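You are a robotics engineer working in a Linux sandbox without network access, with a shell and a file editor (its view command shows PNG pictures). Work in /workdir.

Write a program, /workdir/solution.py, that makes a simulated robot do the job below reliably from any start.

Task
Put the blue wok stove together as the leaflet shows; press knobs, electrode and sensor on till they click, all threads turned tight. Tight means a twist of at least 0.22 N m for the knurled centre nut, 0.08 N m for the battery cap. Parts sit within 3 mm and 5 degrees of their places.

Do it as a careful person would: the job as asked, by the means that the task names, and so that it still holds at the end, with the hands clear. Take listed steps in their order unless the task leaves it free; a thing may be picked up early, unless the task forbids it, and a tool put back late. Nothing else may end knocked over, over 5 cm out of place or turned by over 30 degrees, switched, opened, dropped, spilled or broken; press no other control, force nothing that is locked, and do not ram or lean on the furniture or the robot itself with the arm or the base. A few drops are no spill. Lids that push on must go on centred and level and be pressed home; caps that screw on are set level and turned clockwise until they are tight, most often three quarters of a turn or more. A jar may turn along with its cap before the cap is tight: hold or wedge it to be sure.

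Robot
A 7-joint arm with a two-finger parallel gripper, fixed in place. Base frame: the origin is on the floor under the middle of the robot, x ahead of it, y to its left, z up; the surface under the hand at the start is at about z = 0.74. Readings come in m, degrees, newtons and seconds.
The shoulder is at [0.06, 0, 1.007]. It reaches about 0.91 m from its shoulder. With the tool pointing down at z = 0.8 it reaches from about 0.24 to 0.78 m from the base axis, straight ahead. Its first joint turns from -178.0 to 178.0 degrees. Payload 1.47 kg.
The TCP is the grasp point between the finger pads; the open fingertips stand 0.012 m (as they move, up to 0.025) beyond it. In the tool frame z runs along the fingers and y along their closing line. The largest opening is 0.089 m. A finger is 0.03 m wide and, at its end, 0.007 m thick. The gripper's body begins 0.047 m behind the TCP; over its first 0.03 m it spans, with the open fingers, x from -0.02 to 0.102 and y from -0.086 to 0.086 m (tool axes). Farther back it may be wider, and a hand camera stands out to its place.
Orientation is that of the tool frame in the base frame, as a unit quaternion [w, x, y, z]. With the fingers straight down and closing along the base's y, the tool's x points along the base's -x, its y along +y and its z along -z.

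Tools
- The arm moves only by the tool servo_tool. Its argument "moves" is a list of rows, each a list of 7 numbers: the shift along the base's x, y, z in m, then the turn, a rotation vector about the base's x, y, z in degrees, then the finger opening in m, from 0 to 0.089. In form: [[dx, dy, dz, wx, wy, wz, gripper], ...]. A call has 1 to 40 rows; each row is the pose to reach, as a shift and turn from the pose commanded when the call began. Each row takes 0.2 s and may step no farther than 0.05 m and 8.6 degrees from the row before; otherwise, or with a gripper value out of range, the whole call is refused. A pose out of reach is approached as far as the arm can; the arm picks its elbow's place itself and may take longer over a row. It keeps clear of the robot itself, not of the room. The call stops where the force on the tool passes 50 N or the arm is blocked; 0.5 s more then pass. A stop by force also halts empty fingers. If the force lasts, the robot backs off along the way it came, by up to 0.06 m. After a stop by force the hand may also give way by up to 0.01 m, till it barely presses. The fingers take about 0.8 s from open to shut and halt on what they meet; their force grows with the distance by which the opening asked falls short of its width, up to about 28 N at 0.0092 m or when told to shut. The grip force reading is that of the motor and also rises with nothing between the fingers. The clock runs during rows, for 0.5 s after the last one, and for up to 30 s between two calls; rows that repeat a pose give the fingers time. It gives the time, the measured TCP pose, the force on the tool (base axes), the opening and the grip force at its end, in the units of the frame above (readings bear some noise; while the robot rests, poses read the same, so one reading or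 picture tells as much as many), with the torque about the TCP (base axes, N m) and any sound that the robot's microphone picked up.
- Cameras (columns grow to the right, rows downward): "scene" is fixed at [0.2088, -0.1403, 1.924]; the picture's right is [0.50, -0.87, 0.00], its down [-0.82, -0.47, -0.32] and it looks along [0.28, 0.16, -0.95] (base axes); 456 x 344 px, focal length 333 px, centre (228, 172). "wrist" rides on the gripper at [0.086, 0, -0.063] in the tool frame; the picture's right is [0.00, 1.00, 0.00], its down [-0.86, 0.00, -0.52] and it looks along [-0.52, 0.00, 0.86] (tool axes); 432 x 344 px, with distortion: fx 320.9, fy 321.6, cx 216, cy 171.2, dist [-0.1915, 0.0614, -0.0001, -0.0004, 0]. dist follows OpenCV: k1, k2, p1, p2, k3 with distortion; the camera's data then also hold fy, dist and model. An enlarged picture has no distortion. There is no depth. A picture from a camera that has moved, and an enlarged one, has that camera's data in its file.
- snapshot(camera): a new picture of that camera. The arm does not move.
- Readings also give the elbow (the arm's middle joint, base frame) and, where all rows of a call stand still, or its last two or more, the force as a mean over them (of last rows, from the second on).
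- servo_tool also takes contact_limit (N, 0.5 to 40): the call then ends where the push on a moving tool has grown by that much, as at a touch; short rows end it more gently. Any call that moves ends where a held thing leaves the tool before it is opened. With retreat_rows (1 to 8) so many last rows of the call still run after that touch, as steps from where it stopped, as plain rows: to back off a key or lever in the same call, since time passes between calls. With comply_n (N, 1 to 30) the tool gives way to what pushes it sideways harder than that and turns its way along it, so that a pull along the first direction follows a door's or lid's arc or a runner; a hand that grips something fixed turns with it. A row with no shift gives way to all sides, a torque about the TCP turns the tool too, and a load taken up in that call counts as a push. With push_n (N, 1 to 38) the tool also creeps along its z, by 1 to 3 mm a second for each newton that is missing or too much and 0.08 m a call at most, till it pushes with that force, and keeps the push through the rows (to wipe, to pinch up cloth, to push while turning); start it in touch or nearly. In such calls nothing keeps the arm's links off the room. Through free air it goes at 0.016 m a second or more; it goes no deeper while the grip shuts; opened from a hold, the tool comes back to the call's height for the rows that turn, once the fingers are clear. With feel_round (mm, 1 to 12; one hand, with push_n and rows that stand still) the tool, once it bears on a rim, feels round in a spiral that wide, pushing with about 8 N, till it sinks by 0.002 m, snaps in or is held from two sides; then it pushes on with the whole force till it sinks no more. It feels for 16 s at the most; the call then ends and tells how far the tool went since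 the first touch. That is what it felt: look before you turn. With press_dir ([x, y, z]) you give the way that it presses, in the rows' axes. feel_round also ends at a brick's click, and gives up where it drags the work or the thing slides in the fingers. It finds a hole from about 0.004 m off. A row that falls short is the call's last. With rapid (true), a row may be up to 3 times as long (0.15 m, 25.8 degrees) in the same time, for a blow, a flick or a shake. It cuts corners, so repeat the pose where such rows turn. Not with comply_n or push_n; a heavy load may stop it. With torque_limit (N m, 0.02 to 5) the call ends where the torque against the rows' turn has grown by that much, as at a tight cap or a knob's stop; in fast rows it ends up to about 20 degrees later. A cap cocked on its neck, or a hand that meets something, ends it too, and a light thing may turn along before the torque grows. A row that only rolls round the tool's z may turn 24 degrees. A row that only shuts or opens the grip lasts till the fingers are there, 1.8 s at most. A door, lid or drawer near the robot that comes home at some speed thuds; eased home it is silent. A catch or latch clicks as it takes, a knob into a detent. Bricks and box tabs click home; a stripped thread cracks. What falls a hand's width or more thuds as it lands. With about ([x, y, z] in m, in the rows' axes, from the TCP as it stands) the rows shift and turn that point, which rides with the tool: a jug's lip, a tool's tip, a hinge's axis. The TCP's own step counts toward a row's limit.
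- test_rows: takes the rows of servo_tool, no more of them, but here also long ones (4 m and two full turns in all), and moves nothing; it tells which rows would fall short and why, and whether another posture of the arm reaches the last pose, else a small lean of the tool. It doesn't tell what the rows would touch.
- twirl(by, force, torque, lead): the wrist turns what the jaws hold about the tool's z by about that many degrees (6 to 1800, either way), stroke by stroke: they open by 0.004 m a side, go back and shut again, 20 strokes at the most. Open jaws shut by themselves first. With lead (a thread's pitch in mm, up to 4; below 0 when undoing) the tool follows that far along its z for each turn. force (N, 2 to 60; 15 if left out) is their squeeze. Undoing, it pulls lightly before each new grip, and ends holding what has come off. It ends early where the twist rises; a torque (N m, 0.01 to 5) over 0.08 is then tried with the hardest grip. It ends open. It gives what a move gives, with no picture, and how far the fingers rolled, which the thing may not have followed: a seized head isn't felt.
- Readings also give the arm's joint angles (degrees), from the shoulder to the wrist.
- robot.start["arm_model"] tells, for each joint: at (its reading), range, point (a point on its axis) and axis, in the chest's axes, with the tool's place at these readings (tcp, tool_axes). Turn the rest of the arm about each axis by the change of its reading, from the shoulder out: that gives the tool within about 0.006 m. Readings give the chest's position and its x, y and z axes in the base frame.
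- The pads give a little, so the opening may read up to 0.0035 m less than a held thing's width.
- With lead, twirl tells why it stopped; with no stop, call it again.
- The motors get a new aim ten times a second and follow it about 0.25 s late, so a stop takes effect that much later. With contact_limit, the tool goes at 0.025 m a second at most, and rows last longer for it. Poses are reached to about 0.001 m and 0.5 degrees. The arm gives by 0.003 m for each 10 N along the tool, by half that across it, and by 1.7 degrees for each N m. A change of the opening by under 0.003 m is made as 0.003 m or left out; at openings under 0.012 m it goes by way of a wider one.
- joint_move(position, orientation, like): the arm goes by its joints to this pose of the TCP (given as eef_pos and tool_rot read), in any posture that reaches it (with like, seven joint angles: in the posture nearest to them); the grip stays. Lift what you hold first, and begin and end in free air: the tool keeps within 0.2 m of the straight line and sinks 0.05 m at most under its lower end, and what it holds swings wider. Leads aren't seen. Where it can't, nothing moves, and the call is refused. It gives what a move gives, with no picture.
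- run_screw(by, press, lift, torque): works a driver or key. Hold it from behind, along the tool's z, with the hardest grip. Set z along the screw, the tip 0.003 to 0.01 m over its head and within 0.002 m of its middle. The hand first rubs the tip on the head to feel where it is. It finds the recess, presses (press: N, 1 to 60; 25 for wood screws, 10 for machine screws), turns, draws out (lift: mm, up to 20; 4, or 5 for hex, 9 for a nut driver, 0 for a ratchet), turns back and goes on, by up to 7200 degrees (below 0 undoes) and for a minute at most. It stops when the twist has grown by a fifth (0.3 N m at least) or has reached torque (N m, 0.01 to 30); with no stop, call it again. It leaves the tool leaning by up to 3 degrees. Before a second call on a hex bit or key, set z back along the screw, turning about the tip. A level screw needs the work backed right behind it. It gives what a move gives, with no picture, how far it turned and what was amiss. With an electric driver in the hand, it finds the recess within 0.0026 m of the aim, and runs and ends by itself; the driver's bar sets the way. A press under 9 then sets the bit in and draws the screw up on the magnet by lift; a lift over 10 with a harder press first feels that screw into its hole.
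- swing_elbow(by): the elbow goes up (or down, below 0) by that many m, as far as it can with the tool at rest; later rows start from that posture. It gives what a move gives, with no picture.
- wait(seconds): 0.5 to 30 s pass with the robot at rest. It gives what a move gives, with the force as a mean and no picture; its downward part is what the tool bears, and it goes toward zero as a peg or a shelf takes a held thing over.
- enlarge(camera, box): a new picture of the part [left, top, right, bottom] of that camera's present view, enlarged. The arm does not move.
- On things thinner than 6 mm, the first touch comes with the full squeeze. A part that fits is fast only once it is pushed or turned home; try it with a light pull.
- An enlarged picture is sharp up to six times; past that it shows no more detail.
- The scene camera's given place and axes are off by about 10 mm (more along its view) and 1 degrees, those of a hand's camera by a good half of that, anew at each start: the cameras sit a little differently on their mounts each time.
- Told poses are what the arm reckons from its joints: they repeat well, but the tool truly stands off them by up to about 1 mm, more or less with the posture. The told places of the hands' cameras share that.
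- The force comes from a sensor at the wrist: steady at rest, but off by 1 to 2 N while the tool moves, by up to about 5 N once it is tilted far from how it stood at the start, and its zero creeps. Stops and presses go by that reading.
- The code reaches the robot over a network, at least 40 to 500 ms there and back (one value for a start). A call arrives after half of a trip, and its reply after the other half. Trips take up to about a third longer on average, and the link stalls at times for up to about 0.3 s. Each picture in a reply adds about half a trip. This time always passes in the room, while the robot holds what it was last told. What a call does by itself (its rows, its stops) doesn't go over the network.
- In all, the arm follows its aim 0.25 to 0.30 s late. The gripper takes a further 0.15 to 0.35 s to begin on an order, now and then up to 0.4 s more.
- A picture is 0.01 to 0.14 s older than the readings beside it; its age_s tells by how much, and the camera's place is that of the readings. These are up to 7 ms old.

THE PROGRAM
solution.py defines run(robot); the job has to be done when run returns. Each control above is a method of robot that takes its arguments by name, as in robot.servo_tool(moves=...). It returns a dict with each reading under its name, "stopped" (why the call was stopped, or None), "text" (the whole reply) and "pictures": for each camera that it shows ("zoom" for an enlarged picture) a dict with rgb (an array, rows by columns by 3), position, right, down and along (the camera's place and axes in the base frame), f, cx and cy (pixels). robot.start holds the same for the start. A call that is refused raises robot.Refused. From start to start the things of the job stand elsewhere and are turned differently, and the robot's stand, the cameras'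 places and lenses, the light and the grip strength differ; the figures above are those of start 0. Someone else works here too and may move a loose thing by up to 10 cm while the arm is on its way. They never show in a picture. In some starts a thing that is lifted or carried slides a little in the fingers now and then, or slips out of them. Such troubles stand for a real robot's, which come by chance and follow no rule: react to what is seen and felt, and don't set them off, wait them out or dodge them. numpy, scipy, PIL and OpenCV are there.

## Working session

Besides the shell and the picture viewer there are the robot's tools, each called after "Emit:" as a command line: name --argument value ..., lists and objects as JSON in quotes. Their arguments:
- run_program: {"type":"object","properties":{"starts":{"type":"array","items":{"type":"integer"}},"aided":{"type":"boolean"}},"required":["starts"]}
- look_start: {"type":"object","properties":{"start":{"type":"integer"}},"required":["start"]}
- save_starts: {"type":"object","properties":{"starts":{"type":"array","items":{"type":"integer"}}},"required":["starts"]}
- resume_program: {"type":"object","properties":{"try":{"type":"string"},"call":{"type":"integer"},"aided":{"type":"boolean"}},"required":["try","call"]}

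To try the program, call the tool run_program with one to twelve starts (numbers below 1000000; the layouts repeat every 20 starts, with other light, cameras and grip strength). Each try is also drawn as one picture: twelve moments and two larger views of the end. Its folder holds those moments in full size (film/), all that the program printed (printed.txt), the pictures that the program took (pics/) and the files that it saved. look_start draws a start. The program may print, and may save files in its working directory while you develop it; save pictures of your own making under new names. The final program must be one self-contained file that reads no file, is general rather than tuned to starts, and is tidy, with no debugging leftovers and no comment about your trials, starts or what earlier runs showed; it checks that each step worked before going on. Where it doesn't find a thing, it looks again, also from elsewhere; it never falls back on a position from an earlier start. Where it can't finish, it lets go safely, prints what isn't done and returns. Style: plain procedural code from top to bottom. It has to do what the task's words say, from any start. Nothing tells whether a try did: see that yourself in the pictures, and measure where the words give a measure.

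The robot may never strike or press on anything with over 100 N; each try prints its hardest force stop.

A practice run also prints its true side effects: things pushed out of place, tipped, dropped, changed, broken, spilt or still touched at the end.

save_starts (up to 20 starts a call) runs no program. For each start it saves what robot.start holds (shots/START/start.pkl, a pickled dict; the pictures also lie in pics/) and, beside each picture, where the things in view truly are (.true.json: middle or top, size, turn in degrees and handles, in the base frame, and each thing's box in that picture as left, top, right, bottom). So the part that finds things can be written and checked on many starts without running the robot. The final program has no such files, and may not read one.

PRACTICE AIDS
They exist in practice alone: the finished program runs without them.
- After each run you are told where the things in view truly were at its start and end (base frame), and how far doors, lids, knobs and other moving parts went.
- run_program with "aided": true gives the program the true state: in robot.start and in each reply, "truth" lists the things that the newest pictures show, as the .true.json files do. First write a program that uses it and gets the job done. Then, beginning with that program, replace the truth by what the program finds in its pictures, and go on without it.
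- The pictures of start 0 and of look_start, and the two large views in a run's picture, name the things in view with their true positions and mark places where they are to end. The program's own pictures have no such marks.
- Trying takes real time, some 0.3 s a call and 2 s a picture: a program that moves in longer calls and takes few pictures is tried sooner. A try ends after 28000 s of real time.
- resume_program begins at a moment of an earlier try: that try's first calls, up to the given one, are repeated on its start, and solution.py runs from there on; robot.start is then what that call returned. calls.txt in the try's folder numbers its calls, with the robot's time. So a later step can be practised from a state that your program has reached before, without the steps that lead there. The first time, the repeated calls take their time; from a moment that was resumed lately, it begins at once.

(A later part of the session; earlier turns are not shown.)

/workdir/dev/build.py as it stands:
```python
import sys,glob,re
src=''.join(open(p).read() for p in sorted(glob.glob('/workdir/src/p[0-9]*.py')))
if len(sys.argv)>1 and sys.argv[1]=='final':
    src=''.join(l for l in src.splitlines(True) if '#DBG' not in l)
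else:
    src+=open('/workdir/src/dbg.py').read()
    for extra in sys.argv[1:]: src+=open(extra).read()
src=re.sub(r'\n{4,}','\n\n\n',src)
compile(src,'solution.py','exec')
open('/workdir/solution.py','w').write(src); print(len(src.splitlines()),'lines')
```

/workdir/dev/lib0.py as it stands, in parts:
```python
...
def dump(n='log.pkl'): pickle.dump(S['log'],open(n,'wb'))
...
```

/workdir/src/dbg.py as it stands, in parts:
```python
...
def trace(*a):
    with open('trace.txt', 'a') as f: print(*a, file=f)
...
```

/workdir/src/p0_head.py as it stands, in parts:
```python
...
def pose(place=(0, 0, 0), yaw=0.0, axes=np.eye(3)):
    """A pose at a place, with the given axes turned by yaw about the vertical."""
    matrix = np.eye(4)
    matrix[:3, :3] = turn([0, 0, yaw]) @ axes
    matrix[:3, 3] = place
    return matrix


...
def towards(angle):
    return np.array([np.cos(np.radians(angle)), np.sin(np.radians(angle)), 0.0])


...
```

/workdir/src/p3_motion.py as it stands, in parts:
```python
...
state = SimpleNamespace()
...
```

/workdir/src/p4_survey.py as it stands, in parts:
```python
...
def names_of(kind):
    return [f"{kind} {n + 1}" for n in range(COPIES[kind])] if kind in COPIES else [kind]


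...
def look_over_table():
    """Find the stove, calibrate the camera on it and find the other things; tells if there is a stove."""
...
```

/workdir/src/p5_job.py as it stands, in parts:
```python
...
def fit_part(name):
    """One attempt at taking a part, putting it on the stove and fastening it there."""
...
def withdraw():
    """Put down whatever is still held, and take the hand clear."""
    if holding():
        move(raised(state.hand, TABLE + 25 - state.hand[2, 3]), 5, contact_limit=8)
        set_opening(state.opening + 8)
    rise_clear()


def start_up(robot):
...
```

```bash
cd /workdir && for s in 40 44 49 51; do echo "--- $s"; grep -E "==|LOST|toppled\?|STAND|FAILED|STOP|Trace|END|HEARD|hover|lowered" runs/026_start$s/trace.txt | cut -c1-150; done
```

```text
--- 40
== battery 35.7
  hover [ 0.37 -0.28  0.  ] 0.79 TRUE [-1.12 -0.38  0.25] tilt 0 z [0, 50]
  LOST battery [ 553.92 -137.52  805.5 ] [(array([ 558., -180.,    7.]), 'tilt', 90)]
  toppled? battery [ 558.49 -179.16] -83 0.61 0.35
  toppled? battery [ 555.87 -156.47] 96 0.21 0.61
  toppled? battery [ 538.67 -163.76] -176 0.07 0.61
  STAND UP (90, array([ 450., -210.]), 30, 8.4) -66
  hover [0.   0.67 0.  ] 0.6 TRUE [-1.1  -1.44 -0.04] tilt 90 z [-3, 17]
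  STAND UP (0, array([ 525., -165.]), 57, 2.8) -180
  hover [0.   1.45 0.  ] 0.48 TRUE [-1.13 -0.04 -0.04] tilt 90 z [-3, 17]
  LOST battery [ 449.56 -212.02  781.13] [(array([ 420., -194.,    7.]), 'tilt', 90)]
  toppled? battery [ 420.06 -194.47] 148 0.54 0.35
  toppled? battery [ 438.01 -205.73] -32 0.19 0.54
  toppled? battery [ 425.47 -219.06] -122 0.07 0.54
  STAND UP (0, array([ 480., -165.]), 51, 2.9) 176
  hover [ 0.   -0.33 -0.  ] 0.46 TRUE [-1.88  0.47 -0.04] tilt 90 z [-3, 17]
  hover [-0.46 -0.05 -0.  ] 0.75 TRUE [-0.46  0.21  0.25] tilt 0 z [0, 50]
  lowered [0. 0. 0.] [ 0.87 -0.07] -0.1 [0.  0.2 0.6]
== sensor 203.4
  hover [-0.26 -0.46 -0.  ] 0.67 TRUE [-0.28 -0.46  0.  ] tilt 0 z [8, 64]
  LOST sensor [ 519.16 -152.49  770.64] [(array([ 501., -158.,    7.]), 'tilt', 90)]
  toppled? sensor [ 500.52 -157.8 ] -162 0.45 0.35
  STAND UP (90, array([ 480., -195.]), 15, 3.4) -145
  hover [ 0.    0.43 -0.  ] 0.5 TRUE [ 0.02 -0.08  0.5 ] tilt 90 z [-3, 16]
  STAND UP (0, array([560.22, -47.73]), 51, 3.3) -180
  hover [ 0.    0.81 -0.  ] 0.43 TRUE [ 0.1  -0.87 -0.5 ] tilt 90 z [-3, 16]
  lowered [0. 0. 0.] [-0.51 -0.2 ] 0.5 [-0.2  0.1  1.9]
  hover [-0.88  0.09 -0.  ] 0.47 TRUE [-1.02  0.12 -0.8 ] tilt 0 z [53, 109]
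  lowered [0. 0. 0.] [-0.84 -0.1 ] -1.3 [0.5 0.2 1.1]
   HEARD ['heard: snap']
== electrode 328.9
  hover [-0.09 -0.38 -0.  ] 0.61 TRUE [-0.46 -0.24  0.  ] tilt 0 z [8, 64]
  LOST electrode [ 459.6  -201.73  769.17] [(array([ 468., -181.,    7.]), 'tilt', 90)]
  toppled? electrode [ 468.59 -180.02] 63 0.68 0.35
  STAND UP (90, array([ 480., -195.]), 15, 3.8) 90
  hover [0.  0.1 0. ] 0.81 TRUE [-0.22 -1.04  0.5 ] tilt 90 z [-3, 16]
  STAND UP (0, array([560.22, 108.27]), 51, 3.3) -180
  hover [ 0.   -0.59 -0.  ] 0.63 TRUE [-0.16 -0.59  0.5 ] tilt 90 z [-3, 16]
  lowered [0. 0. 0.] [-0.24  0.37] 0.7 [0.  0.5 1.6]
  hover [-0.44  0.39  0.  ] 0.63 TRUE [-0.81 -0.26 -0.8 ] tilt 0 z [53, 109]
  lowered [0. 0. 0.] [-0.12  0.05] -0.3 [ 0.  -0.1  1.1]
   HEARD ['heard: snap']
END 459.8 cpu 68
--- 44
== battery 46.2
  hover [-0.8   0.41  0.  ] 0.75 TRUE [ 0.96 -0.05  0.25] tilt 0 z [0, 50]
  LOST battery [ 329.77 -689.4   803.3 ] [(array([ 330., -690.,   25.]), 'tilt', 0)]
  toppled? battery [ 327.91 -684.06] -71 0.1 0.52
  toppled? battery [ 312.7  -694.58] -160 0.06 0.52
  toppled? battery [ 312.03 -666.92] 43 0.02 0.52
  hover [-0.38  0.1   0.  ] 0.72 TRUE [ 0.64 -0.21  0.25] tilt 0 z [0, 50]
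  lowered [0. 0. 0.] [ 1.19 -0.14] 1.4 [-0.1 -0.1  0.6]
== sensor 145.1
  hover [-0.26  0.71 -0.  ] 0.67 TRUE [ 0.82 -0.39  0.  ] tilt 0 z [8, 64]
  LOST sensor [ 119.44 -502.56  769.51] [(array([ 129., -490.,    7.]), 'tilt', 90)]
  toppled? sensor [ 129.68 -489.69] 67 0.54 0.35
  toppled? sensor [ 138.29 -471.42] -117 0.1 0.54
  toppled? sensor [ 125.54 -508.64] 69 0.1 0.54
  STAND UP (0, array([ 367.56, -371.3 ]), 57, 3.4) 150
  hover [ 0.    0.41 -0.  ] 0.56 TRUE [-0.94  0.04  0.5 ] tilt 90 z [-2, 15]
  lowered [0. 0. 0.] [-0.12  0.04] -0.8 [-2.6  2.5  5.9]
  hover [-0.52  0.15 -0.  ] 0.53 TRUE [ 0.24  0.8  -0.8 ] tilt 0 z [53, 109]
  lowered [0. 0. 0.] [-0.3  -0.23] 0.0 [-1.3 -0.3  0.7]
   HEARD ['heard: snap']
== electrode 259.1
  hover [ 0.03  0.25 -0.  ] 0.66 TRUE [ 0.38 -0.54  0.  ] tilt 0 z [8, 64]
  LOST electrode [  99.56 -485.1   771.65] [(array([ 125., -486.,    7.]), 'tilt', 90)]
  toppled? electrode [ 125.82 -486.57] 27 0.68 0.35
  STAND UP (90, array([ 135., -495.]), 15, 3.7) 112
  hover [0.   0.98 0.  ] 0.69 TRUE [-0.43 -0.54  0.5 ] tilt 90 z [-3, 16]
  STAND UP (0, array([ 473.52, -256.81]), 51, 3.2) -180
  hover [ 0.    0.88 -0.  ] 0.59 TRUE [ 0.97 -0.48 -0.5 ] tilt 90 z [-3, 16]
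  lowered [0. 0. 0.] [ 0.18 -0.37] -0.0 [-0.6 -0.4  1.2]
  hover [-0.62 -0.44 -0.  ] 0.66 TRUE [-0.29 -0.23 -0.8 ] tilt 0 z [53, 109]
  lowered [0. 0. 0.] [-0.14 -0.03] -0.4 [-0.6  0.   0.5]
   HEARD ['heard: snap']
END 405.0 cpu 58
--- 49
== battery 39.5
  hover [-0.17  0.27  0.  ] 0.78 TRUE [ 0.53 -0.4   0.25] tilt 0 z [0, 50]
  LOST battery [372.12 -98.78 805.3 ] [(array([371., -88.,   7.]), 'tilt', 90)]
  toppled? battery [371.25 -87.97] 84 0.62 0.35
  toppled? battery [ 368.94 -110.92] -96 0.18 0.62
  STAND UP (90, array([ 420., -270.]), 15, 3.7) 104
  hover [-0.    0.15 -0.  ] 0.6 TRUE [-0.1   0.1  -0.04] tilt 90 z [-3, 17]
  STAND UP (0, array([ 465., -270.]), 57, 3.0) -180
  hover [ 0.    0.08 -0.  ] 0.56 TRUE [-0.49 -0.54 -0.04] tilt 90 z [-2, 17]
  hover [ 1.42  0.32 -0.  ] 0.81 TRUE [-0.04 -1.04  0.25] tilt 0 z [0, 50]
  lowered [0. 0. 0.] [ 0.03 -0.5 ] -0.5 [-0.3 -0.5  0.5]
== sensor 181.8
  hover [ 0.66  0.01 -0.  ] 0.69 TRUE [ 0.05 -0.33  0.  ] tilt 0 z [8, 64]
  LOST sensor [ 483.68 -235.83  772.66] [(array([ 477., -257.,    7.]), 'tilt', 90)]
  toppled? sensor [ 476.51 -257.92] -117 0.56 0.35
  toppled? sensor [ 484.67 -239.61] -107 0.1 0.56
  STAND UP (90, array([ 420., -270.]), 15, 3.8) -88
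  hover [ 0.   -0.91  0.  ] 0.61 TRUE [1.28 0.75 0.5 ] tilt 90 z [-2, 15]
  STAND UP (0, array([551.58,  -2.65]), 57, 3.0) -180
  hover [ 0.    1.01 -0.  ] 0.5 TRUE [ 0.4  -0.65 -0.5 ] tilt 90 z [-2, 15]
  lowered [0. 0. 0.] [-4.86 -0.04] 10.5 [0.1 0.  0.2]
  lowered [0. 0. 0.] [-4.65 -0.18] 9.8 [-0.2  0.1  0.7]
  lowered [1.3 0.  0. ] [-4.33  0.27] 9.7 [ 0.  -0.2  0.6]
  lowered [-1.3  0.   0. ] [-5.05  0.03] 10.1 [-0.1 -0.5  0.3]
  lowered [0.  1.3 0. ] [-5.08 -0.39] 10.4 [ 0.1 -0.4  0.6]
  lowered [ 0.  -1.3  0. ] [-4.52 -0.48] 10.1 [-0.2 -0.2  0.6]
  lowered [2.6 0.  0. ] [ 0.8  -0.04] -0.8 [-1.5 -0.3  6.3]
  hover [-0.22 -0.26 -0.  ] 0.55 TRUE [ 0.2  -0.62 -0.8 ] tilt 0 z [53, 109]
  lowered [0. 0. 0.] [1.14 0.27] 10.1 [ 0.2 -0.5 -0.3]
  lowered [0. 0. 0.] [ 1.17 -0.59] 9.9 [-0.1 -0.5  0.1]
  lowered [-1.3  0.   0. ] [ 0.2  -0.35] 7.3 [-0.7 -0.3  0.2]
  lowered [1.3 0.  0. ] [ 1.11 -0.07] 9.6 [ 0.1 -0.4  0. ]
  lowered [ 0.  -1.3  0. ] [1.35 0.88] 10.1 [ 0.  -0.5 -0.1]
  lowered [0.  1.3 0. ] [ 1.5  -0.03] 10.1 [-0.1 -0.3 -0.1]
  lowered [-2.6  0.   0. ] [ 0.24 -0.78] -0.5 [0.1 0.  0.8]
   HEARD ['heard: snap']
== electrode 425.2
  hover [ 0.91 -0.21 -0.  ] 0.52 TRUE [ 0.05 -0.45  0.  ] tilt 0 z [8, 64]
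  LOST electrode [ 477.84 -292.67  769.86] [(array([ 475., -289.,    7.]), 'tilt', 90)]
  toppled? electrode [ 475.22 -287.47] 108 0.64 0.35
  toppled? electrode [311.16  -7.86] 91 0.28 0.64
  STAND UP (90, array([ 420., -270.]), 15, 3.4) 145
  hover [0.   0.03 0.  ] 0.6 TRUE [ 0.07 -1.85  0.5 ] tilt 90 z [-1, 14]
  STAND UP (0, array([549.69, 153.34]), 57, 3.0) -180
  hover [ 0.    0.99 -0.  ] 0.53 TRUE [ 0.7  -0.92 -0.5 ] tilt 90 z [-1, 14]
  lowered [0. 0. 0.] [-0.57  0.08] 0.4 [-0.3 -0.4  1.2]
  hover [-0.63  0.02 -0.  ] 0.62 TRUE [ 0.72 -0.54 -0.8 ] tilt 0 z [53, 109]
  lowered [0. 0. 0.] [-0.2  -0.34] -0.4 [-0.9 -0.5  0.8]
   HEARD ['heard: snap']
END 559.5 cpu 64
--- 51
== battery 48.8
  hover [ 0.13 -0.7   0.  ] 0.7 TRUE [-0.88  1.03  0.25] tilt 0 z [0, 50]
  LOST battery [  78.13 -669.06  804.7 ] [(array([  39., -658.,    7.]), 'tilt', 90)]
  toppled? battery [  40.17 -659.04] 165 0.51 0.35
  toppled? battery [  60.99 -664.54] -15 0.16 0.51
  toppled? battery [  57.66 -647.93] -5 0.05 0.51
  toppled? battery [  19.6  -653.59] 165 0.08 0.51
  STAND UP (90, array([555.,  15.]), 0, 3.6) -105
  hover [0.   0.05 0.  ] 0.42 TRUE [-0.8   1.33 -0.04] tilt 90 z [-3, 17]
  STAND UP (0, array([555.,  30.]), 51, 2.8) 180
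  hover [ 0.   -0.86  0.  ] 0.61 TRUE [-2.08  0.01 -0.04] tilt 90 z [-3, 17]
  hover [-1.08  1.04  0.  ] 0.8 TRUE [-1.12  0.04  0.25] tilt 0 z [0, 50]
  lowered [0. 0. 0.] [ 0.18 -0.01] -0.3 [-0.4 -1.2  1. ]
== sensor 222.2
  hover [-0.87 -0.44 -0.  ] 0.63 TRUE [-1.42  0.91  0.  ] tilt 0 z [8, 64]
  LOST sensor [ 164.67 -447.47  770.42] [(array([ 173., -422.,    7.]), 'tilt', 90)]
  toppled? sensor [ 174.94 -422.52] 46 0.5 0.35
  toppled? sensor [ 192.39 -414.57] -136 0.07 0.5
  STAND UP (90, array([ 240., -480.]), 30, 5.9) 124
  hover [ 0.   -0.42  0.  ] 0.56 TRUE [-0.8   1.66  0.5 ] tilt 90 z [-3, 16]
  STAND UP (0, array([ 398.7, -395.1]), 57, 3.2) -180
  hover [0.   0.75 0.  ] 0.46 TRUE [-1.31  0.91  0.5 ] tilt 90 z [-3, 16]
  lowered [0. 0. 0.] [-4.07  0.27] 8.2 [-0.9 -1.  -0.2]
  lowered [0. 0. 0.] [-3.32 -0.14] 8.2 [-1.  -0.9 -0.3]
  lowered [1.3 0.  0. ] [-3.82  0.51] 8.4 [-1.4 -1.3  0. ]
  lowered [-1.3  0.   0. ] [-3.36 -0.03] 8.1 [-1.3 -0.8  0. ]
  lowered [0.  1.3 0. ] [-4.23  0.01] 7.5 [-1.1 -0.9  0.3]
  lowered [ 0.  -1.3  0. ] [-3.35  0.06] 7.9 [-1.2 -1.3  0.2]
  lowered [2.6 0.  0. ] [ 0.57 -0.47] -2.7 [-2.7  2.3  3.8]
  hover [-0.49  0.01 -0.  ] 0.52 TRUE [-1.04  1.45 -0.8 ] tilt 0 z [53, 109]
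  lowered [0. 0. 0.] [0.52 0.24] 8.2 [-0.8 -0.3  0.3]
  lowered [0. 0. 0.] [ 1.02 -0.64] 8.9 [-0.8 -0.6  0.4]
  lowered [-1.3  0.1  0. ] [0.31 0.62] 6.0 [-0.1 -0.6 -0.1]
  lowered [ 1.3 -0.1  0. ] [1.03 0.33] 9.2 [-0.7 -0.4 -0.2]
  lowered [-0.1 -1.3  0. ] [ 1.65 -0.16] 9.0 [-0.4 -0.7  0. ]
  lowered [0.1 1.3 0. ] [1.78 0.  ] 9.3 [-0.9 -0.2  1.2]
  lowered [-2.6  0.2  0. ] [0.28 0.23] -1.4 [-0.3 -0.6  0.8]
   HEARD ['heard: snap']
== electrode 504.1
  hover [-0.87 -0.74 -0.  ] 0.62 TRUE [-0.65  1.61  0.  ] tilt 0 z [8, 64]
  LOST electrode [ 226.79 -444.33  770.16] [(array([ 215., -434.,    7.]), 'tilt', 90)]
  toppled? electrode [ 215.31 -433.9 ] 141 0.66 0.35
  STAND UP (0, array([ 508.93, -284.72]), 51, 3.8) -151
  hover [ 0.    0.07 -0.  ] 0.6 TRUE [-1.1   0.59  0.5 ] tilt 90 z [-2, 15]
  lowered [0. 0. 0.] [-0.39  0.01] 0.0 [-1.9 -0.7  1.4]
  hover [-0.52  0.33 -0.  ] 0.56 TRUE [-1.48  1.   -0.8 ] tilt 0 z [53, 109]
  lowered [0. 0. 0.] [ 0.17 -0.23] -0.5 [-0.3 -0.6  1. ]
   HEARD ['heard: snap']
END 622.5 cpu 65
```

```bash
cd /workdir && cat > tmp/exp5.py <<'EOF'

def run(robot):
    import traceback
    def fake(names, rng, dist=65, yaw=12):
        c = state.things[names[0]].frame[:3, 3]
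        a = rng.uniform(0, 360)
        change = pose(c + dist * towards(a), rng.uniform(-yaw, yaw)) @ pose(-c)
        for n in names:
            if n in state.things: state.things[n].frame = change @ state.things[n].frame
        trace('FAKED', names[0], round(a))
    try:
        start_up(robot); look_over_table()
        rng = np.random.default_rng(int(abs(state.things['stove'].frame[0, 3]) * 100))
        for name in ['pan', 'collar', 'burner', 'electrode', 'sensor', 'support 1', 'support 2', 'knob 1']:
            trace('==', name, state.reply['clock'])
            if name in ('collar', 'sensor', 'knob 1'): fake(['stove'] + state.fitted, rng)
            if name == 'electrode': fake(['holder', 'electrode', 'sensor'], rng)
            if name == 'support 1': fake(['rack'] + names_of('support'), rng)
            if not any(fit_part(name) for _ in range(6)): trace('FAILED', name); state.things.pop(name, None); continue
            state.fitted.append(name)
        withdraw()
    except Stop as e: trace('STOP', e)
    except Exception: trace(traceback.format_exc())
    trace('END', state.reply['clock'], 'cpu', round(time.process_time()))
    pickle.dump(_LOG, open('log.pkl', 'wb'))
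EOF
python3 dev/build.py tmp/exp5.py
```

```text
2013 lines
```

Emit:
run_program --starts '[40,44,49,51]' --aided true

```text
start 40: the program ran to its end; ended at 520 s after 330 calls; force stops 0; side effects: none; picture: runs/027_start40/film.png
truly, at the start (base frame, m): wok stove body middle [0.534, 0.03, 0.792], turned -90.0 degrees; drip pan middle [0.425, 0.277, 0.749], turned -9.0 degrees; air collar middle [0.546, 0.216, 0.749], turned -117.0 degrees; burner body middle [0.652, -0.185, 0.754], turned -91.0 degrees; large flame ring middle [0.417, 0.441, 0.753], turned 102.0 degrees; small flame ring middle [0.668, 0.218, 0.75], turned -83.0 degrees; burner cap middle [0.45, -0.138, 0.748], turned 16.0 degrees; wind shield middle [0.689, 0.395, 0.77], turned 23.0 degrees; igniter battery middle [0.553, -0.138, 0.765], turned -33.0 degrees; pan support middle [0.644, -0.34, 0.803], turned -15.0 degrees; pan support middle [0.635, -0.375, 0.803], turned -15.0 degrees; pan support middle [0.625, -0.409, 0.803], turned -15.0 degrees; pan support middle [0.616, -0.444, 0.803], turned -15.0 degrees; knurled centre nut middle [0.543, -0.247, 0.75], turned -177.0 degrees; spark electrode middle [0.45, -0.269, 0.776], turned -86.0 degrees; flame sensor middle [0.454, -0.319, 0.776], turned -86.0 degrees
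truly, at the end (base frame, m): wok stove body middle [0.534, 0.03, 0.792], turned -90.0 degrees; drip pan middle [0.559, 0.03, 0.795], turned -29.0 degrees; burner body middle [0.56, 0.029, 0.821], turned -69.0 degrees; large flame ring middle [0.417, 0.441, 0.753], turned 102.0 degrees; small flame ring middle [0.668, 0.218, 0.75], turned -83.0 degrees; burner cap middle [0.45, -0.138, 0.748], turned 16.0 degrees; wind shield middle [0.689, 0.395, 0.77], turned 23.0 degrees; pan support middle [0.629, 0.098, 0.831], turned 45.0 degrees; pan support middle [0.628, -0.038, 0.831], turned -45.0 degrees; pan support middle [0.625, -0.409, 0.803], turned -15.0 degrees; pan support middle [0.616, -0.444, 0.803], turned -15.0 degrees; knurled centre nut middle [0.543, -0.247, 0.75], turned -177.0 degrees; battery cap middle [0.523, -0.339, 0.757], turned 107.0 degrees; valve knob middle [0.405, 0.115, 0.797], turned -137.0 degrees; valve knob middle [0.452, -0.453, 0.751], turned 56.0 degrees; valve knob middle [0.374, -0.352, 0.751], turned 134.0 degrees

start 44: the program ran to its end; ended at 635 s after 342 calls; force stops 0; side effects: none; picture: runs/027_start44/film.png
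truly, at the start (base frame, m): wok stove body middle [0.401, -0.296, 0.792], turned -133.0 degrees; drip pan middle [0.465, -0.056, 0.749], turned 129.0 degrees; air collar middle [0.563, -0.211, 0.749], turned 122.0 degrees; burner body middle [0.266, -0.464, 0.754], turned 138.0 degrees; large flame ring middle [0.655, 0.13, 0.753], turned -60.0 degrees; small flame ring middle [0.643, -0.094, 0.75], turned 38.0 degrees; burner cap middle [0.36, -0.541, 0.748], turned 32.0 degrees; wind shield middle [0.835, -0.17, 0.77], turned -48.0 degrees; igniter battery middle [0.331, -0.689, 0.765], turned 9.0 degrees; pan support middle [0.219, -0.564, 0.803], turned -47.0 degrees; pan support middle [0.192, -0.589, 0.803], turned -47.0 degrees; pan support middle [0.166, -0.613, 0.803], turned -47.0 degrees; pan support middle [0.14, -0.638, 0.803], turned -47.0 degrees; knurled centre nut middle [0.083, -0.552, 0.75], turned 108.0 degrees; spark electrode middle [0.136, -0.307, 0.776], turned -123.0 degrees; flame sensor middle [0.109, -0.349, 0.776], turned -123.0 degrees
truly, at the end (base frame, m): wok stove body middle [0.401, -0.296, 0.792], turned -133.0 degrees; drip pan middle [0.42, -0.313, 0.795], turned 110.0 degrees; burner body middle [0.421, -0.314, 0.821], turned 160.0 degrees; large flame ring middle [0.655, 0.13, 0.753], turned -60.0 degrees; small flame ring middle [0.643, -0.094, 0.75], turned 38.0 degrees; burner cap middle [0.36, -0.541, 0.748], turned 32.0 degrees; wind shield middle [0.835, -0.17, 0.77], turned -48.0 degrees; igniter battery middle [0.331, -0.689, 0.765], turned 9.0 degrees; pan support middle [0.517, -0.31, 0.831], turned 2.0 degrees; pan support middle [0.425, -0.41, 0.831], turned -87.0 degrees; pan support middle [0.166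, -0.613, 0.803], turned -47.0 degrees; pan support middle [0.14, -0.638, 0.803], turned -47.0 degrees; knurled centre nut middle [0.083, -0.552, 0.75], turned 108.0 degrees; spark electrode middle [0.473, -0.257, 0.82], turned 3.0 degrees; flame sensor middle [0.367, -0.371, 0.82], turned -173.0 degrees; battery cap middle [0.227, -0.36, 0.757], turned 9.0 degrees

start 49: the program ran to its end; ended at 574 s after 333 calls; force stops 0; side effects: none; picture: runs/027_start49/film.png
truly, at the start (base frame, m): wok stove body middle [0.525, 0.074, 0.792], turned -89.0 degrees; drip pan middle [0.415, 0.311, 0.749], turned -82.0 degrees; air collar middle [0.66, 0.241, 0.749], turned 76.0 degrees; burner body middle [0.662, -0.135, 0.754], turned -2.0 degrees; large flame ring middle [0.434, 0.479, 0.753], turned 108.0 degrees; small flame ring middle [0.574, 0.249, 0.75], turned 109.0 degrees; burner cap middle [0.496, -0.171, 0.748], turned 51.0 degrees; wind shield middle [0.673, 0.454, 0.77], turned -19.0 degrees; igniter battery middle [0.373, -0.1, 0.765], turned -117.0 degrees; pan support middle [0.663, -0.282, 0.803], turned 11.0 degrees; pan support middle [0.67, -0.317, 0.803], turned 11.0 degrees; pan support middle [0.677, -0.353, 0.803], turned 11.0 degrees; pan support middle [0.684, -0.388, 0.803], turned 11.0 degrees; knurled centre nut middle [0.398, -0.403, 0.75], turned -66.0 degrees; battery cap middle [0.526, -0.443, 0.757], turned 79.0 degrees; valve knob middle [0.411, -0.333, 0.751], turned -49.0 degrees
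truly, at the end (base frame, m): wok stove body middle [0.525, 0.074, 0.792], turned -89.0 degrees; drip pan middle [0.551, 0.075, 0.795], turned -106.0 degrees; burner body middle [0.551, 0.074, 0.821], turned 24.0 degrees; large flame ring middle [0.434, 0.479, 0.753], turned 108.0 degrees; small flame ring middle [0.574, 0.249, 0.75], turned 109.0 degrees; burner cap middle [0.496, -0.171, 0.748], turned 51.0 degrees; wind shield middle [0.673, 0.454, 0.77], turned -19.0 degrees; igniter battery middle [0.373, -0.1, 0.765], turned -117.0 degrees; pan support middle [0.618, 0.144, 0.831], turned 46.0 degrees; pan support middle [0.62, 0.007, 0.831], turned -44.0 degrees; pan support middle [0.677, -0.353, 0.803], turned 12.0 degrees; pan support middle [0.684, -0.388, 0.803], turned 12.0 degrees; knurled centre nut middle [0.398, -0.403, 0.75], turned -66.0 degrees; flame sensor middle [0.552, -0.003, 0.82], turned 36.0 degrees; battery cap middle [0.526, -0.443, 0.757], turned 79.0 degrees; valve knob middle [0.411, -0.333, 0.751], turned -49.0 degrees

start 51: the program ran to its end; ended at 814 s after 411 calls; force stops 0; side effects: none; picture: runs/027_start51/film.png
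truly, at the start (base frame, m): wok stove body middle [0.434, -0.321, 0.792], turned -135.0 degrees; drip pan middle [0.527, -0.113, 0.749], turned -140.0 degrees; air collar middle [0.413, -0.082, 0.749], turned 131.0 degrees; burner body middle [0.399, -0.714, 0.754], turned -40.0 degrees; large flame ring middle [0.654, 0.116, 0.753], turned 38.0 degrees; small flame ring middle [0.613, -0.213, 0.75], turned -140.0 degrees; burner cap middle [0.256, -0.381, 0.748], turned -104.0 degrees; wind shield middle [0.787, -0.15, 0.77], turned -132.0 degrees; igniter battery middle [0.077, -0.668, 0.765], turned -65.0 degrees; pan support middle [0.258, -0.612, 0.803], turned -45.0 degrees; pan support middle [0.232, -0.638, 0.803], turned -45.0 degrees; pan support middle [0.207, -0.663, 0.803], turned -45.0 degrees; pan support middle [0.181, -0.689, 0.803], turned -45.0 degrees; knurled centre nut middle [0.127, -0.756, 0.75], turned 39.0 degrees; spark electrode middle [0.127, -0.389, 0.776], turned -117.0 degrees; flame sensor middle [0.103, -0.434, 0.776], turned -117.0 degrees
truly, at the end (base frame, m): wok stove body middle [0.434, -0.321, 0.792], turned -135.0 degrees; drip pan middle [0.452, -0.339, 0.795], turned -154.0 degrees; burner body middle [0.453, -0.338, 0.821], turned -16.0 degrees; large flame ring middle [0.654, 0.116, 0.753], turned 38.0 degrees; small flame ring middle [0.613, -0.213, 0.75], turned -140.0 degrees; burner cap middle [0.256, -0.381, 0.748], turned -104.0 degrees; wind shield middle [0.787, -0.15, 0.77], turned -132.0 degrees; igniter battery middle [0.077, -0.668, 0.765], turned -65.0 degrees; pan support middle [0.549, -0.339, 0.831], turned 0.0 degrees; pan support middle [0.453, -0.436, 0.831], turned -90.0 degrees; pan support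 middle [0.207, -0.663, 0.803], turned -45.0 degrees; pan support middle [0.182, -0.688, 0.803], turned -45.0 degrees; knurled centre nut middle [0.127, -0.756, 0.75], turned 39.0 degrees; spark electrode middle [0.508, -0.284, 0.82], turned 10.0 degrees; flame sensor middle [0.398, -0.394, 0.82], turned 18.0 degrees; battery cap middle [0.176, -0.495, 0.757], turned 81.0 degrees
```

```bash
cd /workdir && for s in 40 44 49 51; do echo "--- $s"; grep -E "==|LOST|FAKED|AGAIN|MOVED|FAILED|STOP|Trace|END|  stove|hover|side|stopped|INTERR|NOT ARR" runs/027_start$s/trace.txt | cut -c1-110 | tr '\n' '|' | sed 's/==/\n==/g; s/  */ /g; s/TRUE[^|]*//g'; done
```

```text
--- 40

== pan 32.0| hover [0.37 0.23 0. ] 0.73 | stove [-0.12 -0.23 -0.01] 0.64 2.24| stove [ 0.41 -0.33 0.02] 0.67 3.55|
== collar 85.6|FAKED stove 336| hover [ 0.29 -0.14 0. ] 0.74 | stove [-2.09 -3.4 -0.02] 0.0 0.0| STOVE AGAIN [-62.85 16.58 9.63] 0.6795989027179653| hover [-0.53 0.3 0. ] 0.76 | stove [ 0.06 -0.04 -0.03] 0.63 3.1| stove [ 0.45 -0.11 -0.03] 0.68 4.87|
== burner 165.2| hover [ 0.65 -0.14 0. ] 0.71 | stove [ 0.22 -0.19 -0. ] 0.64 4.0| stove [-0.01 0.07 -0.01] 0.65 3.24|
== electrode 195.7|FAKED holder 345| hover [ 2.49 1.87 -0. ] 0.02 | LOST electrode [ 507.48 -286.23 748. ] [(array([ 450., -269., 36.]), 'tilt', 0)]| MOVED holder 0.04| MOVED sensor 0.06| hover [ 0.11 -0.4 -0. ] 0.6 | stove [ 0.03 -0.01 0.01] 0.62 3.12|
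== sensor 245.8|FAKED stove 259| hover [ 0.29 -0.56 -0. ] 0.65 | stove [-2.87 -2.59 -0.01] 0.01 0.05| STOVE AGAIN [ 24.02 60.38 -10.92] 0.6856798242443762| hover [-0.71 -0.69 -0. ] 0.68 | stove [-0.32 0.25 -0.02] 0.63 3.37|
== support 1 328.7|FAKED rack 107| side [-13.41 -0.66 -1.56] 9.8 0.01 | LOST support 1 [ 627.66 -280.92 754.03] [(array([ 644., -340., 63.]), 'tilt', 0), (array([ 635., -375., | MOVED rack 0.0| MOVED support 2 0.02| MOVED support 3 0.0| MOVED support 4 0.01| side [ 0.4 -0.18 -0.2 ] 1.2 0.83 | hover [-0. 0.61 0.38] 0.64 | stove [0.11 0.01 0. ] 0.57 2.34| stove [ 0.11 -0.15 -0. ] 0.57 3.14|
== support 2 384.0| side [ 0.07 0.16 -0.13] 0.8 0.75 | hover [-0. -0.37 -0.85] 0.61 | stove [-0.23 -0.05 -0.01] 0.57 2.45| stove [-0.32 0.2 -0.01] 0.59 2.41|
== knob 1 427.2|FAKED stove 179| hover [0.25 0.21 0. ] 0.63 | stove [ 1.53 1.12 -0. ] 0.0 0.0| STOVE AGAIN [64.47 -8.32 -5.9 ] 0.6507587722141451| hover [ 0.65 -0.25 0. ] 0.64 | stove [0.17 0.06 0. ] 0.61 2.77|END 520.4 cpu 86|--- 44

== pan 45.3| hover [0.35 0.57 0. ] 0.75 | stove [-0.44 0.11 -0.02] 0.66 2.8| stove [-0.47 0.16 0.02] 0.73 3.31|
== collar 104.8|FAKED stove 98| hover [-0.34 0.96 0. ] 0.79 | stove [ 0.39 -2.06 0.03] 0.0 0.0| STOVE AGAIN [ 50.89 -40.04 0.45] 0.6806376678758469| hover [ 0.59 -0.22 0. ] 0.63 | stove [-0.08 -0.46 -0.03] 0.59 3.57| stove [-0.04 -0.5 -0.02] 0.64 4.35|
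== burner 202.4| hover [-0.52 0.48 0. ] 0.77 | stopped: stopped in row 6: the held thing left the tool; the commanded pose is now the measured one [-0.4 -| LOST burner [ 265.39 -463.9 767.3 ] [(array([ 266., -464., 14.]), 'tilt', 0)]| hover [-0.83 1.08 0. ] 0.76 | stove [-0.08 -0.16 0.01] 0.6 3.44| stove [-0.02 -0.3 -0.01] 0.61 4.2|
== electrode 258.6|FAKED holder 252| hover [-0.32 -1.61 -0. ] 0.02 | LOST electrode [ 122.48 -373.64 748. ] [(array([ 136., -307., 36.]), 'tilt', 0)]| MOVED holder 0.04| MOVED sensor 0.08| hover [-0.72 -0.29 -0. ] 0.68 | stove [-0.38 -0.12 -0.04] 0.58 2.43|
== sensor 315.9|FAKED stove 354| hover [-0.27 0.08 -0. ] 0.69 | stove [-2.03 -2.15 0.02] 0.0 0.0| STOVE AGAIN [-59.06 -27.51 -11.91] 0.6859623040542241| hover [-0.21 0.46 -0. ] 0.68 | stove [-0.65 -0.1 0.04] 0.66 2.4|
== support 1 413.1|FAKED rack 42| side [ 0.9 1.23 14.08] 0.4 0.02 | LOST support 1 [ 271.7 -524.66 766. ] [(array([ 219., -564., 63.]), 'tilt', 0), (array([ 192., -589., | MOVED rack 0.01| MOVED support 2 0.07| MOVED support 3 0.11| MOVED support 4 0.09| side [ 1.52 -1.48 -0.22] 1.3 0.84 | hover [0. 0.92 0.32] 0.73 | stove [-0.28 0.67 0. ] 0.56 1.81| stove [0.09 0.48 0. ] 0.57 2.34|
== support 2 475.1| side [ 0.43 0.46 -0.17] 1.2 0.8 | hover [0. 0.58 0.23] 0.73 | stove [-0.53 0.33 0.01] 0.55 2.11| stove [-0.19 0.07 -0.04] 0.57 2.52|
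== knob 1 523.8|FAKED stove 235| hover [-0.3 0.55 0. ] 0.67 | stove [-0.41 -1.89 0. ] 0.01 0.04| STOVE AGAIN [ 1.18 64.98 -8.78] 0.6199707950381943| hover [ 0.07 -1.26 0. ] 0.66 | stove [0.26 0.44 0.02] 0.55 1.88|END 635.2 cpu 90|--- 49

== pan 38.0| hover [-0.41 -0.18 0. ] 0.76 | stove [-0.33 0.04 -0.03] 0.69 2.37| stove [-0.29 0.17 0.03] 0.72 3.53|
== collar 93.6|FAKED stove 188| hover [-0.1 0.14 0. ] 0.74 | stove [-3.01 -0.91 0.01] 0.0 0.0| STOVE AGAIN [64.86 8.79 0.36] 0.7016107428656286| hover [0.25 0.01 0. ] 0.78 | stove [-0.61 -0.31 0.01] 0.65 3.92| stove [-0.73 -0.14 -0.01] 0.69 4.59|
== burner 180.1| hover [-0.89 0.68 0. ] 0.77 | stove [-0.47 -0.44 0.03] 0.6 4.15| stove [-0.58 -0.03 0.02] 0.68 3.69|
== electrode 212.4|FAKED holder 346| hover [ 3.63 0.59 -0. ] 0.03 | LOST electrode [ 606.11 -280.6 748. ] []| MOVED holder 0.04| MOVED sensor 0.03| hover [ 0.07 0.01 -0. ] 0.55 | stove [-0.76 -0.66 -0.03] 0.66 2.99|
== sensor 268.7|FAKED stove 6| hover [ 0.34 -0.02 -0. ] 0.68 | stove [ 2.56 -2.93 -0.01] 0.05 0.29| STOVE AGAIN [-65.28 -1.52 -4.22] 0.7103424775333649| hover [-0.44 -0.14 -0. ] 0.69 | stove [-0.55 -0.18 0.05] 0.71 5.22|
== support 1 367.0|FAKED rack 265| side [7.8 3.34 8.03] 9.7 0.09 | LOST support 1 [ 674.54 -341.17 757.94] [(array([ 663., -282., 63.]), 'tilt', 0), (array([ 670., -317., | MOVED rack 0.14| MOVED support 2 0.17| MOVED support 3 0.0| MOVED support 4 0.0| side [ 0.22 -1.07 1.89] 1.0 0.81 | hover [ 0.01 2.12 -0.29] 0.65 | stove [-0.57 -0.21 0.01] 0.56 2.08| stove [-0.17 -0.07 0.05] 0.61 3.0|
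== support 2 429.1| side [ 0.57 0.66 -0.08] 0.5 0.76 | hover [0. 0.37 0.23] 0.69 | stove [-0.27 -0.02 0.04] 0.61 2.32| stove [-0.26 -0.19 0.03] 0.6 2.19|
== knob 1 474.4|FAKED stove 264| hover [0.05 0.48 0. ] 0.64 | stove [ 1.19 1.61 -0.01] 0.02 0.13| STOVE AGAIN [ 21.36 61.85 -11.91] 0.6650818819010647| hover [ 0.7 -0.8 0. ] 0.66 | stove [-0.56 -0.33 0.05] 0.64 3.03|END 573.6 cpu 88|--- 51

== pan 48.0| hover [0.42 0.2 0. ] 0.77 | stove [-0.06 0.19 -0.02] 0.62 2.85| stove [ 0.05 -0.06 0.03] 0.63 2.92|
== collar 109.2|FAKED stove 60| hover [ 0.46 -0.59 0. ] 0.31 | stove [ 0.36 2.44 -0. ] 0.01 0.12| STOVE AGAIN [ 12.57 -64.05 -4.2 ] 0.6834080533928607| hover [-1.85 5.58 0. ] 0.09 | LOST collar [415.09 -83.4 740. ] [(array([412., -72., 9.]), 'tilt', 0)]| hover [ 0.42 -0.39 0. ] 0.76 | stove [-0.26 0.18 0.01] 0.61 3.63| stove [0.06 0.12 0.03] 0.61 4.75|
== burner 226.2| hover [ 0.31 -0.36 0. ] 0.71 | stove [0.04 0.45 0.01] 0.64 2.43| stove [0.08 0.29 0.02] 0.7 3.53|
== electrode 267.7|FAKED holder 183| hover [ 5.1 -3.24 -0. ] 0.08 | LOST electrode [ 60.51 -391.46 748. ] []| MOVED holder 0.08| MOVED sensor 0.0| hover [-0.6 -0.43 -0. ] 0.66 | stove [-0.44 0.5 -0.03] 0.68 2.78|
== sensor 330.4|FAKED stove 44| hover [-0.66 -0.36 -0. ] 0.66 | NOT ARRIVED [ 0.06 1.25 -8.17 -0.36 -0.31 0.09] [-58.1, 17.7, 16.7, 110.1, -6.6, 52.8, -90.7]| hover [ 0.4 0.75 -0. ] 0.65 | NOT ARRIVED [-0.61 1.17 -8.76 -0.72 0.16 -0.42] [-57.0, 17.2, 15.1, 110.6, -5.3, 52.2, -92.4]| hover [-0.22 0.08 -0. ] 0.66 | NOT ARRIVED [-1.03 1.18 -7.48 -0.26 0. -0.17] [-56.5, 17.5, 14.7, 110.3, -5.4, 52.6, -92.0]| hover [-0.02 0.08 -0. ] 0.65 | stove [-0.78 -3.31 0. ] 0.0 0.0| STOVE AGAIN [-10.29 -64.06 -7.65] 0.7037222706494268| hover [-0.07 0.08 -0. ] 0.63 | stove [-0.19 0.11 0.06] 0.7 3.95|
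== support 1 574.8|FAKED rack 54| side [ 2.85 0.18 13.93] 0.3 0.03 | LOST support 1 [ 313.72 -575.01 766. ] [(array([ 258., -612., 63.]), 'tilt', 0), (array([ 232., -638., | MOVED rack 0.04| MOVED support 2 0.06| MOVED support 3 0.12| MOVED support 4 0.19| side [ 0.28 0.44 -0.37] 1.5 0.73 | hover [-0. 0.22 0.6 ] 0.53 | stove [-0.06 0.08 -0. ] 0.55 1.9| stove [ 0.29 -0.03 0.04] 0.52 2.6|
== support 2 644.4| side [ 0.05 0.65 -0.14] 0.8 0.72 | hover [-0. 0.18 0.11] 0.54 | stove [0.1 0.09 0.02] 0.53 2.18| stove [ 0.03 -0. 0.01] 0.54 2.66|
== knob 1 695.1|FAKED stove 94| hover [ 0.24 -0.53 0. ] 0.55 | stove [ 3.09 -0.04 -0.01] 0.01 0.05| STOVE AGAIN [ 44.33 -47.95 -6.32] 0.6291585223661454| hover [ 0.46 -0.99 0. ] 0.54 | stove [0.05 0.2 0.02] 0.69 2.49|END 813.6 cpu 97|
```

```bash
cd /workdir; ls pics tmp | head -80
```

```text
pics:

tmp:
a.png
b.png
cal.pkl
col.pkl
exp1.py
exp2.py
exp3.py
exp4.py
exp5.py
lying.pkl
m2.pkl
m3.pkl
scenes0.png
scenes10.png
t1.py
t2.py
t3.py
things0.pkl
things1.pkl
things10.pkl
things11.pkl
things12.pkl
things13.pkl
things14.pkl
things15.pkl
things16.pkl
things17.pkl
things18.pkl
things19.pkl
things2.pkl
things3.pkl
things4.pkl
things5.pkl
things6.pkl
things7.pkl
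things8.pkl
things9.pkl
```

```bash
cd /workdir && ls runs | sed 's/_start.*//' | uniq -c | tr '\n' ' '; ls runs/001_start0/pics runs/002_start0/pics 2>/dev/null | head -60; du -sh runs; df -h /workdir | tail -1
```

```text
      1 002       1 003       1 004       1 005       1 006       1 007       1 008       1 009      10 010      10 011       1 012       4 013       8 014       1 015       1 016       1 017      12 018       1 019       4 020      12 021       1 022       4 023       4 024       4 025       4 026       4 027 runs/002_start0/pics:
000_scene.json
000_scene.png
000_wrist.json
000_wrist.png
001_zoom.json
001_zoom.png
002_zoom.json
002_zoom.png
003_zoom.json
003_zoom.png
004_zoom.json
004_zoom.png
005_zoom.json
005_zoom.png
006_zoom.json
006_zoom.png
007_zoom.json
007_zoom.png
008_zoom.json
008_zoom.png
009_zoom.json
009_zoom.png
010_zoom.json
010_zoom.png
013_wrist.json
013_wrist.png
5.9G	runs
/dev/vda        252G  7.4G   74G  10% /
```

```bash
cd /workdir && python3 - <<'EOF'
from PIL import Image
import glob
fs=sorted(glob.glob('runs/002_start0/pics/0*_zoom.png'))
ims=[Image.open(f) for f in fs]
print([i.size for i in ims])
W,H=ims[0].size
m=Image.new('RGB',(W*4,H*3))
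for k,i in enumerate(ims): m.paste(i.resize((W,H)),((k%4)*W,(k//4)*H))
m.save('tmp/leaf_all.png'); print(m.size)
EOF
```

```text
[(456, 344), (456, 344), (456, 344), (456, 344), (456, 344), (456, 344), (456, 344), (456, 344), (456, 344), (432, 343)]
(1824, 1032)
```

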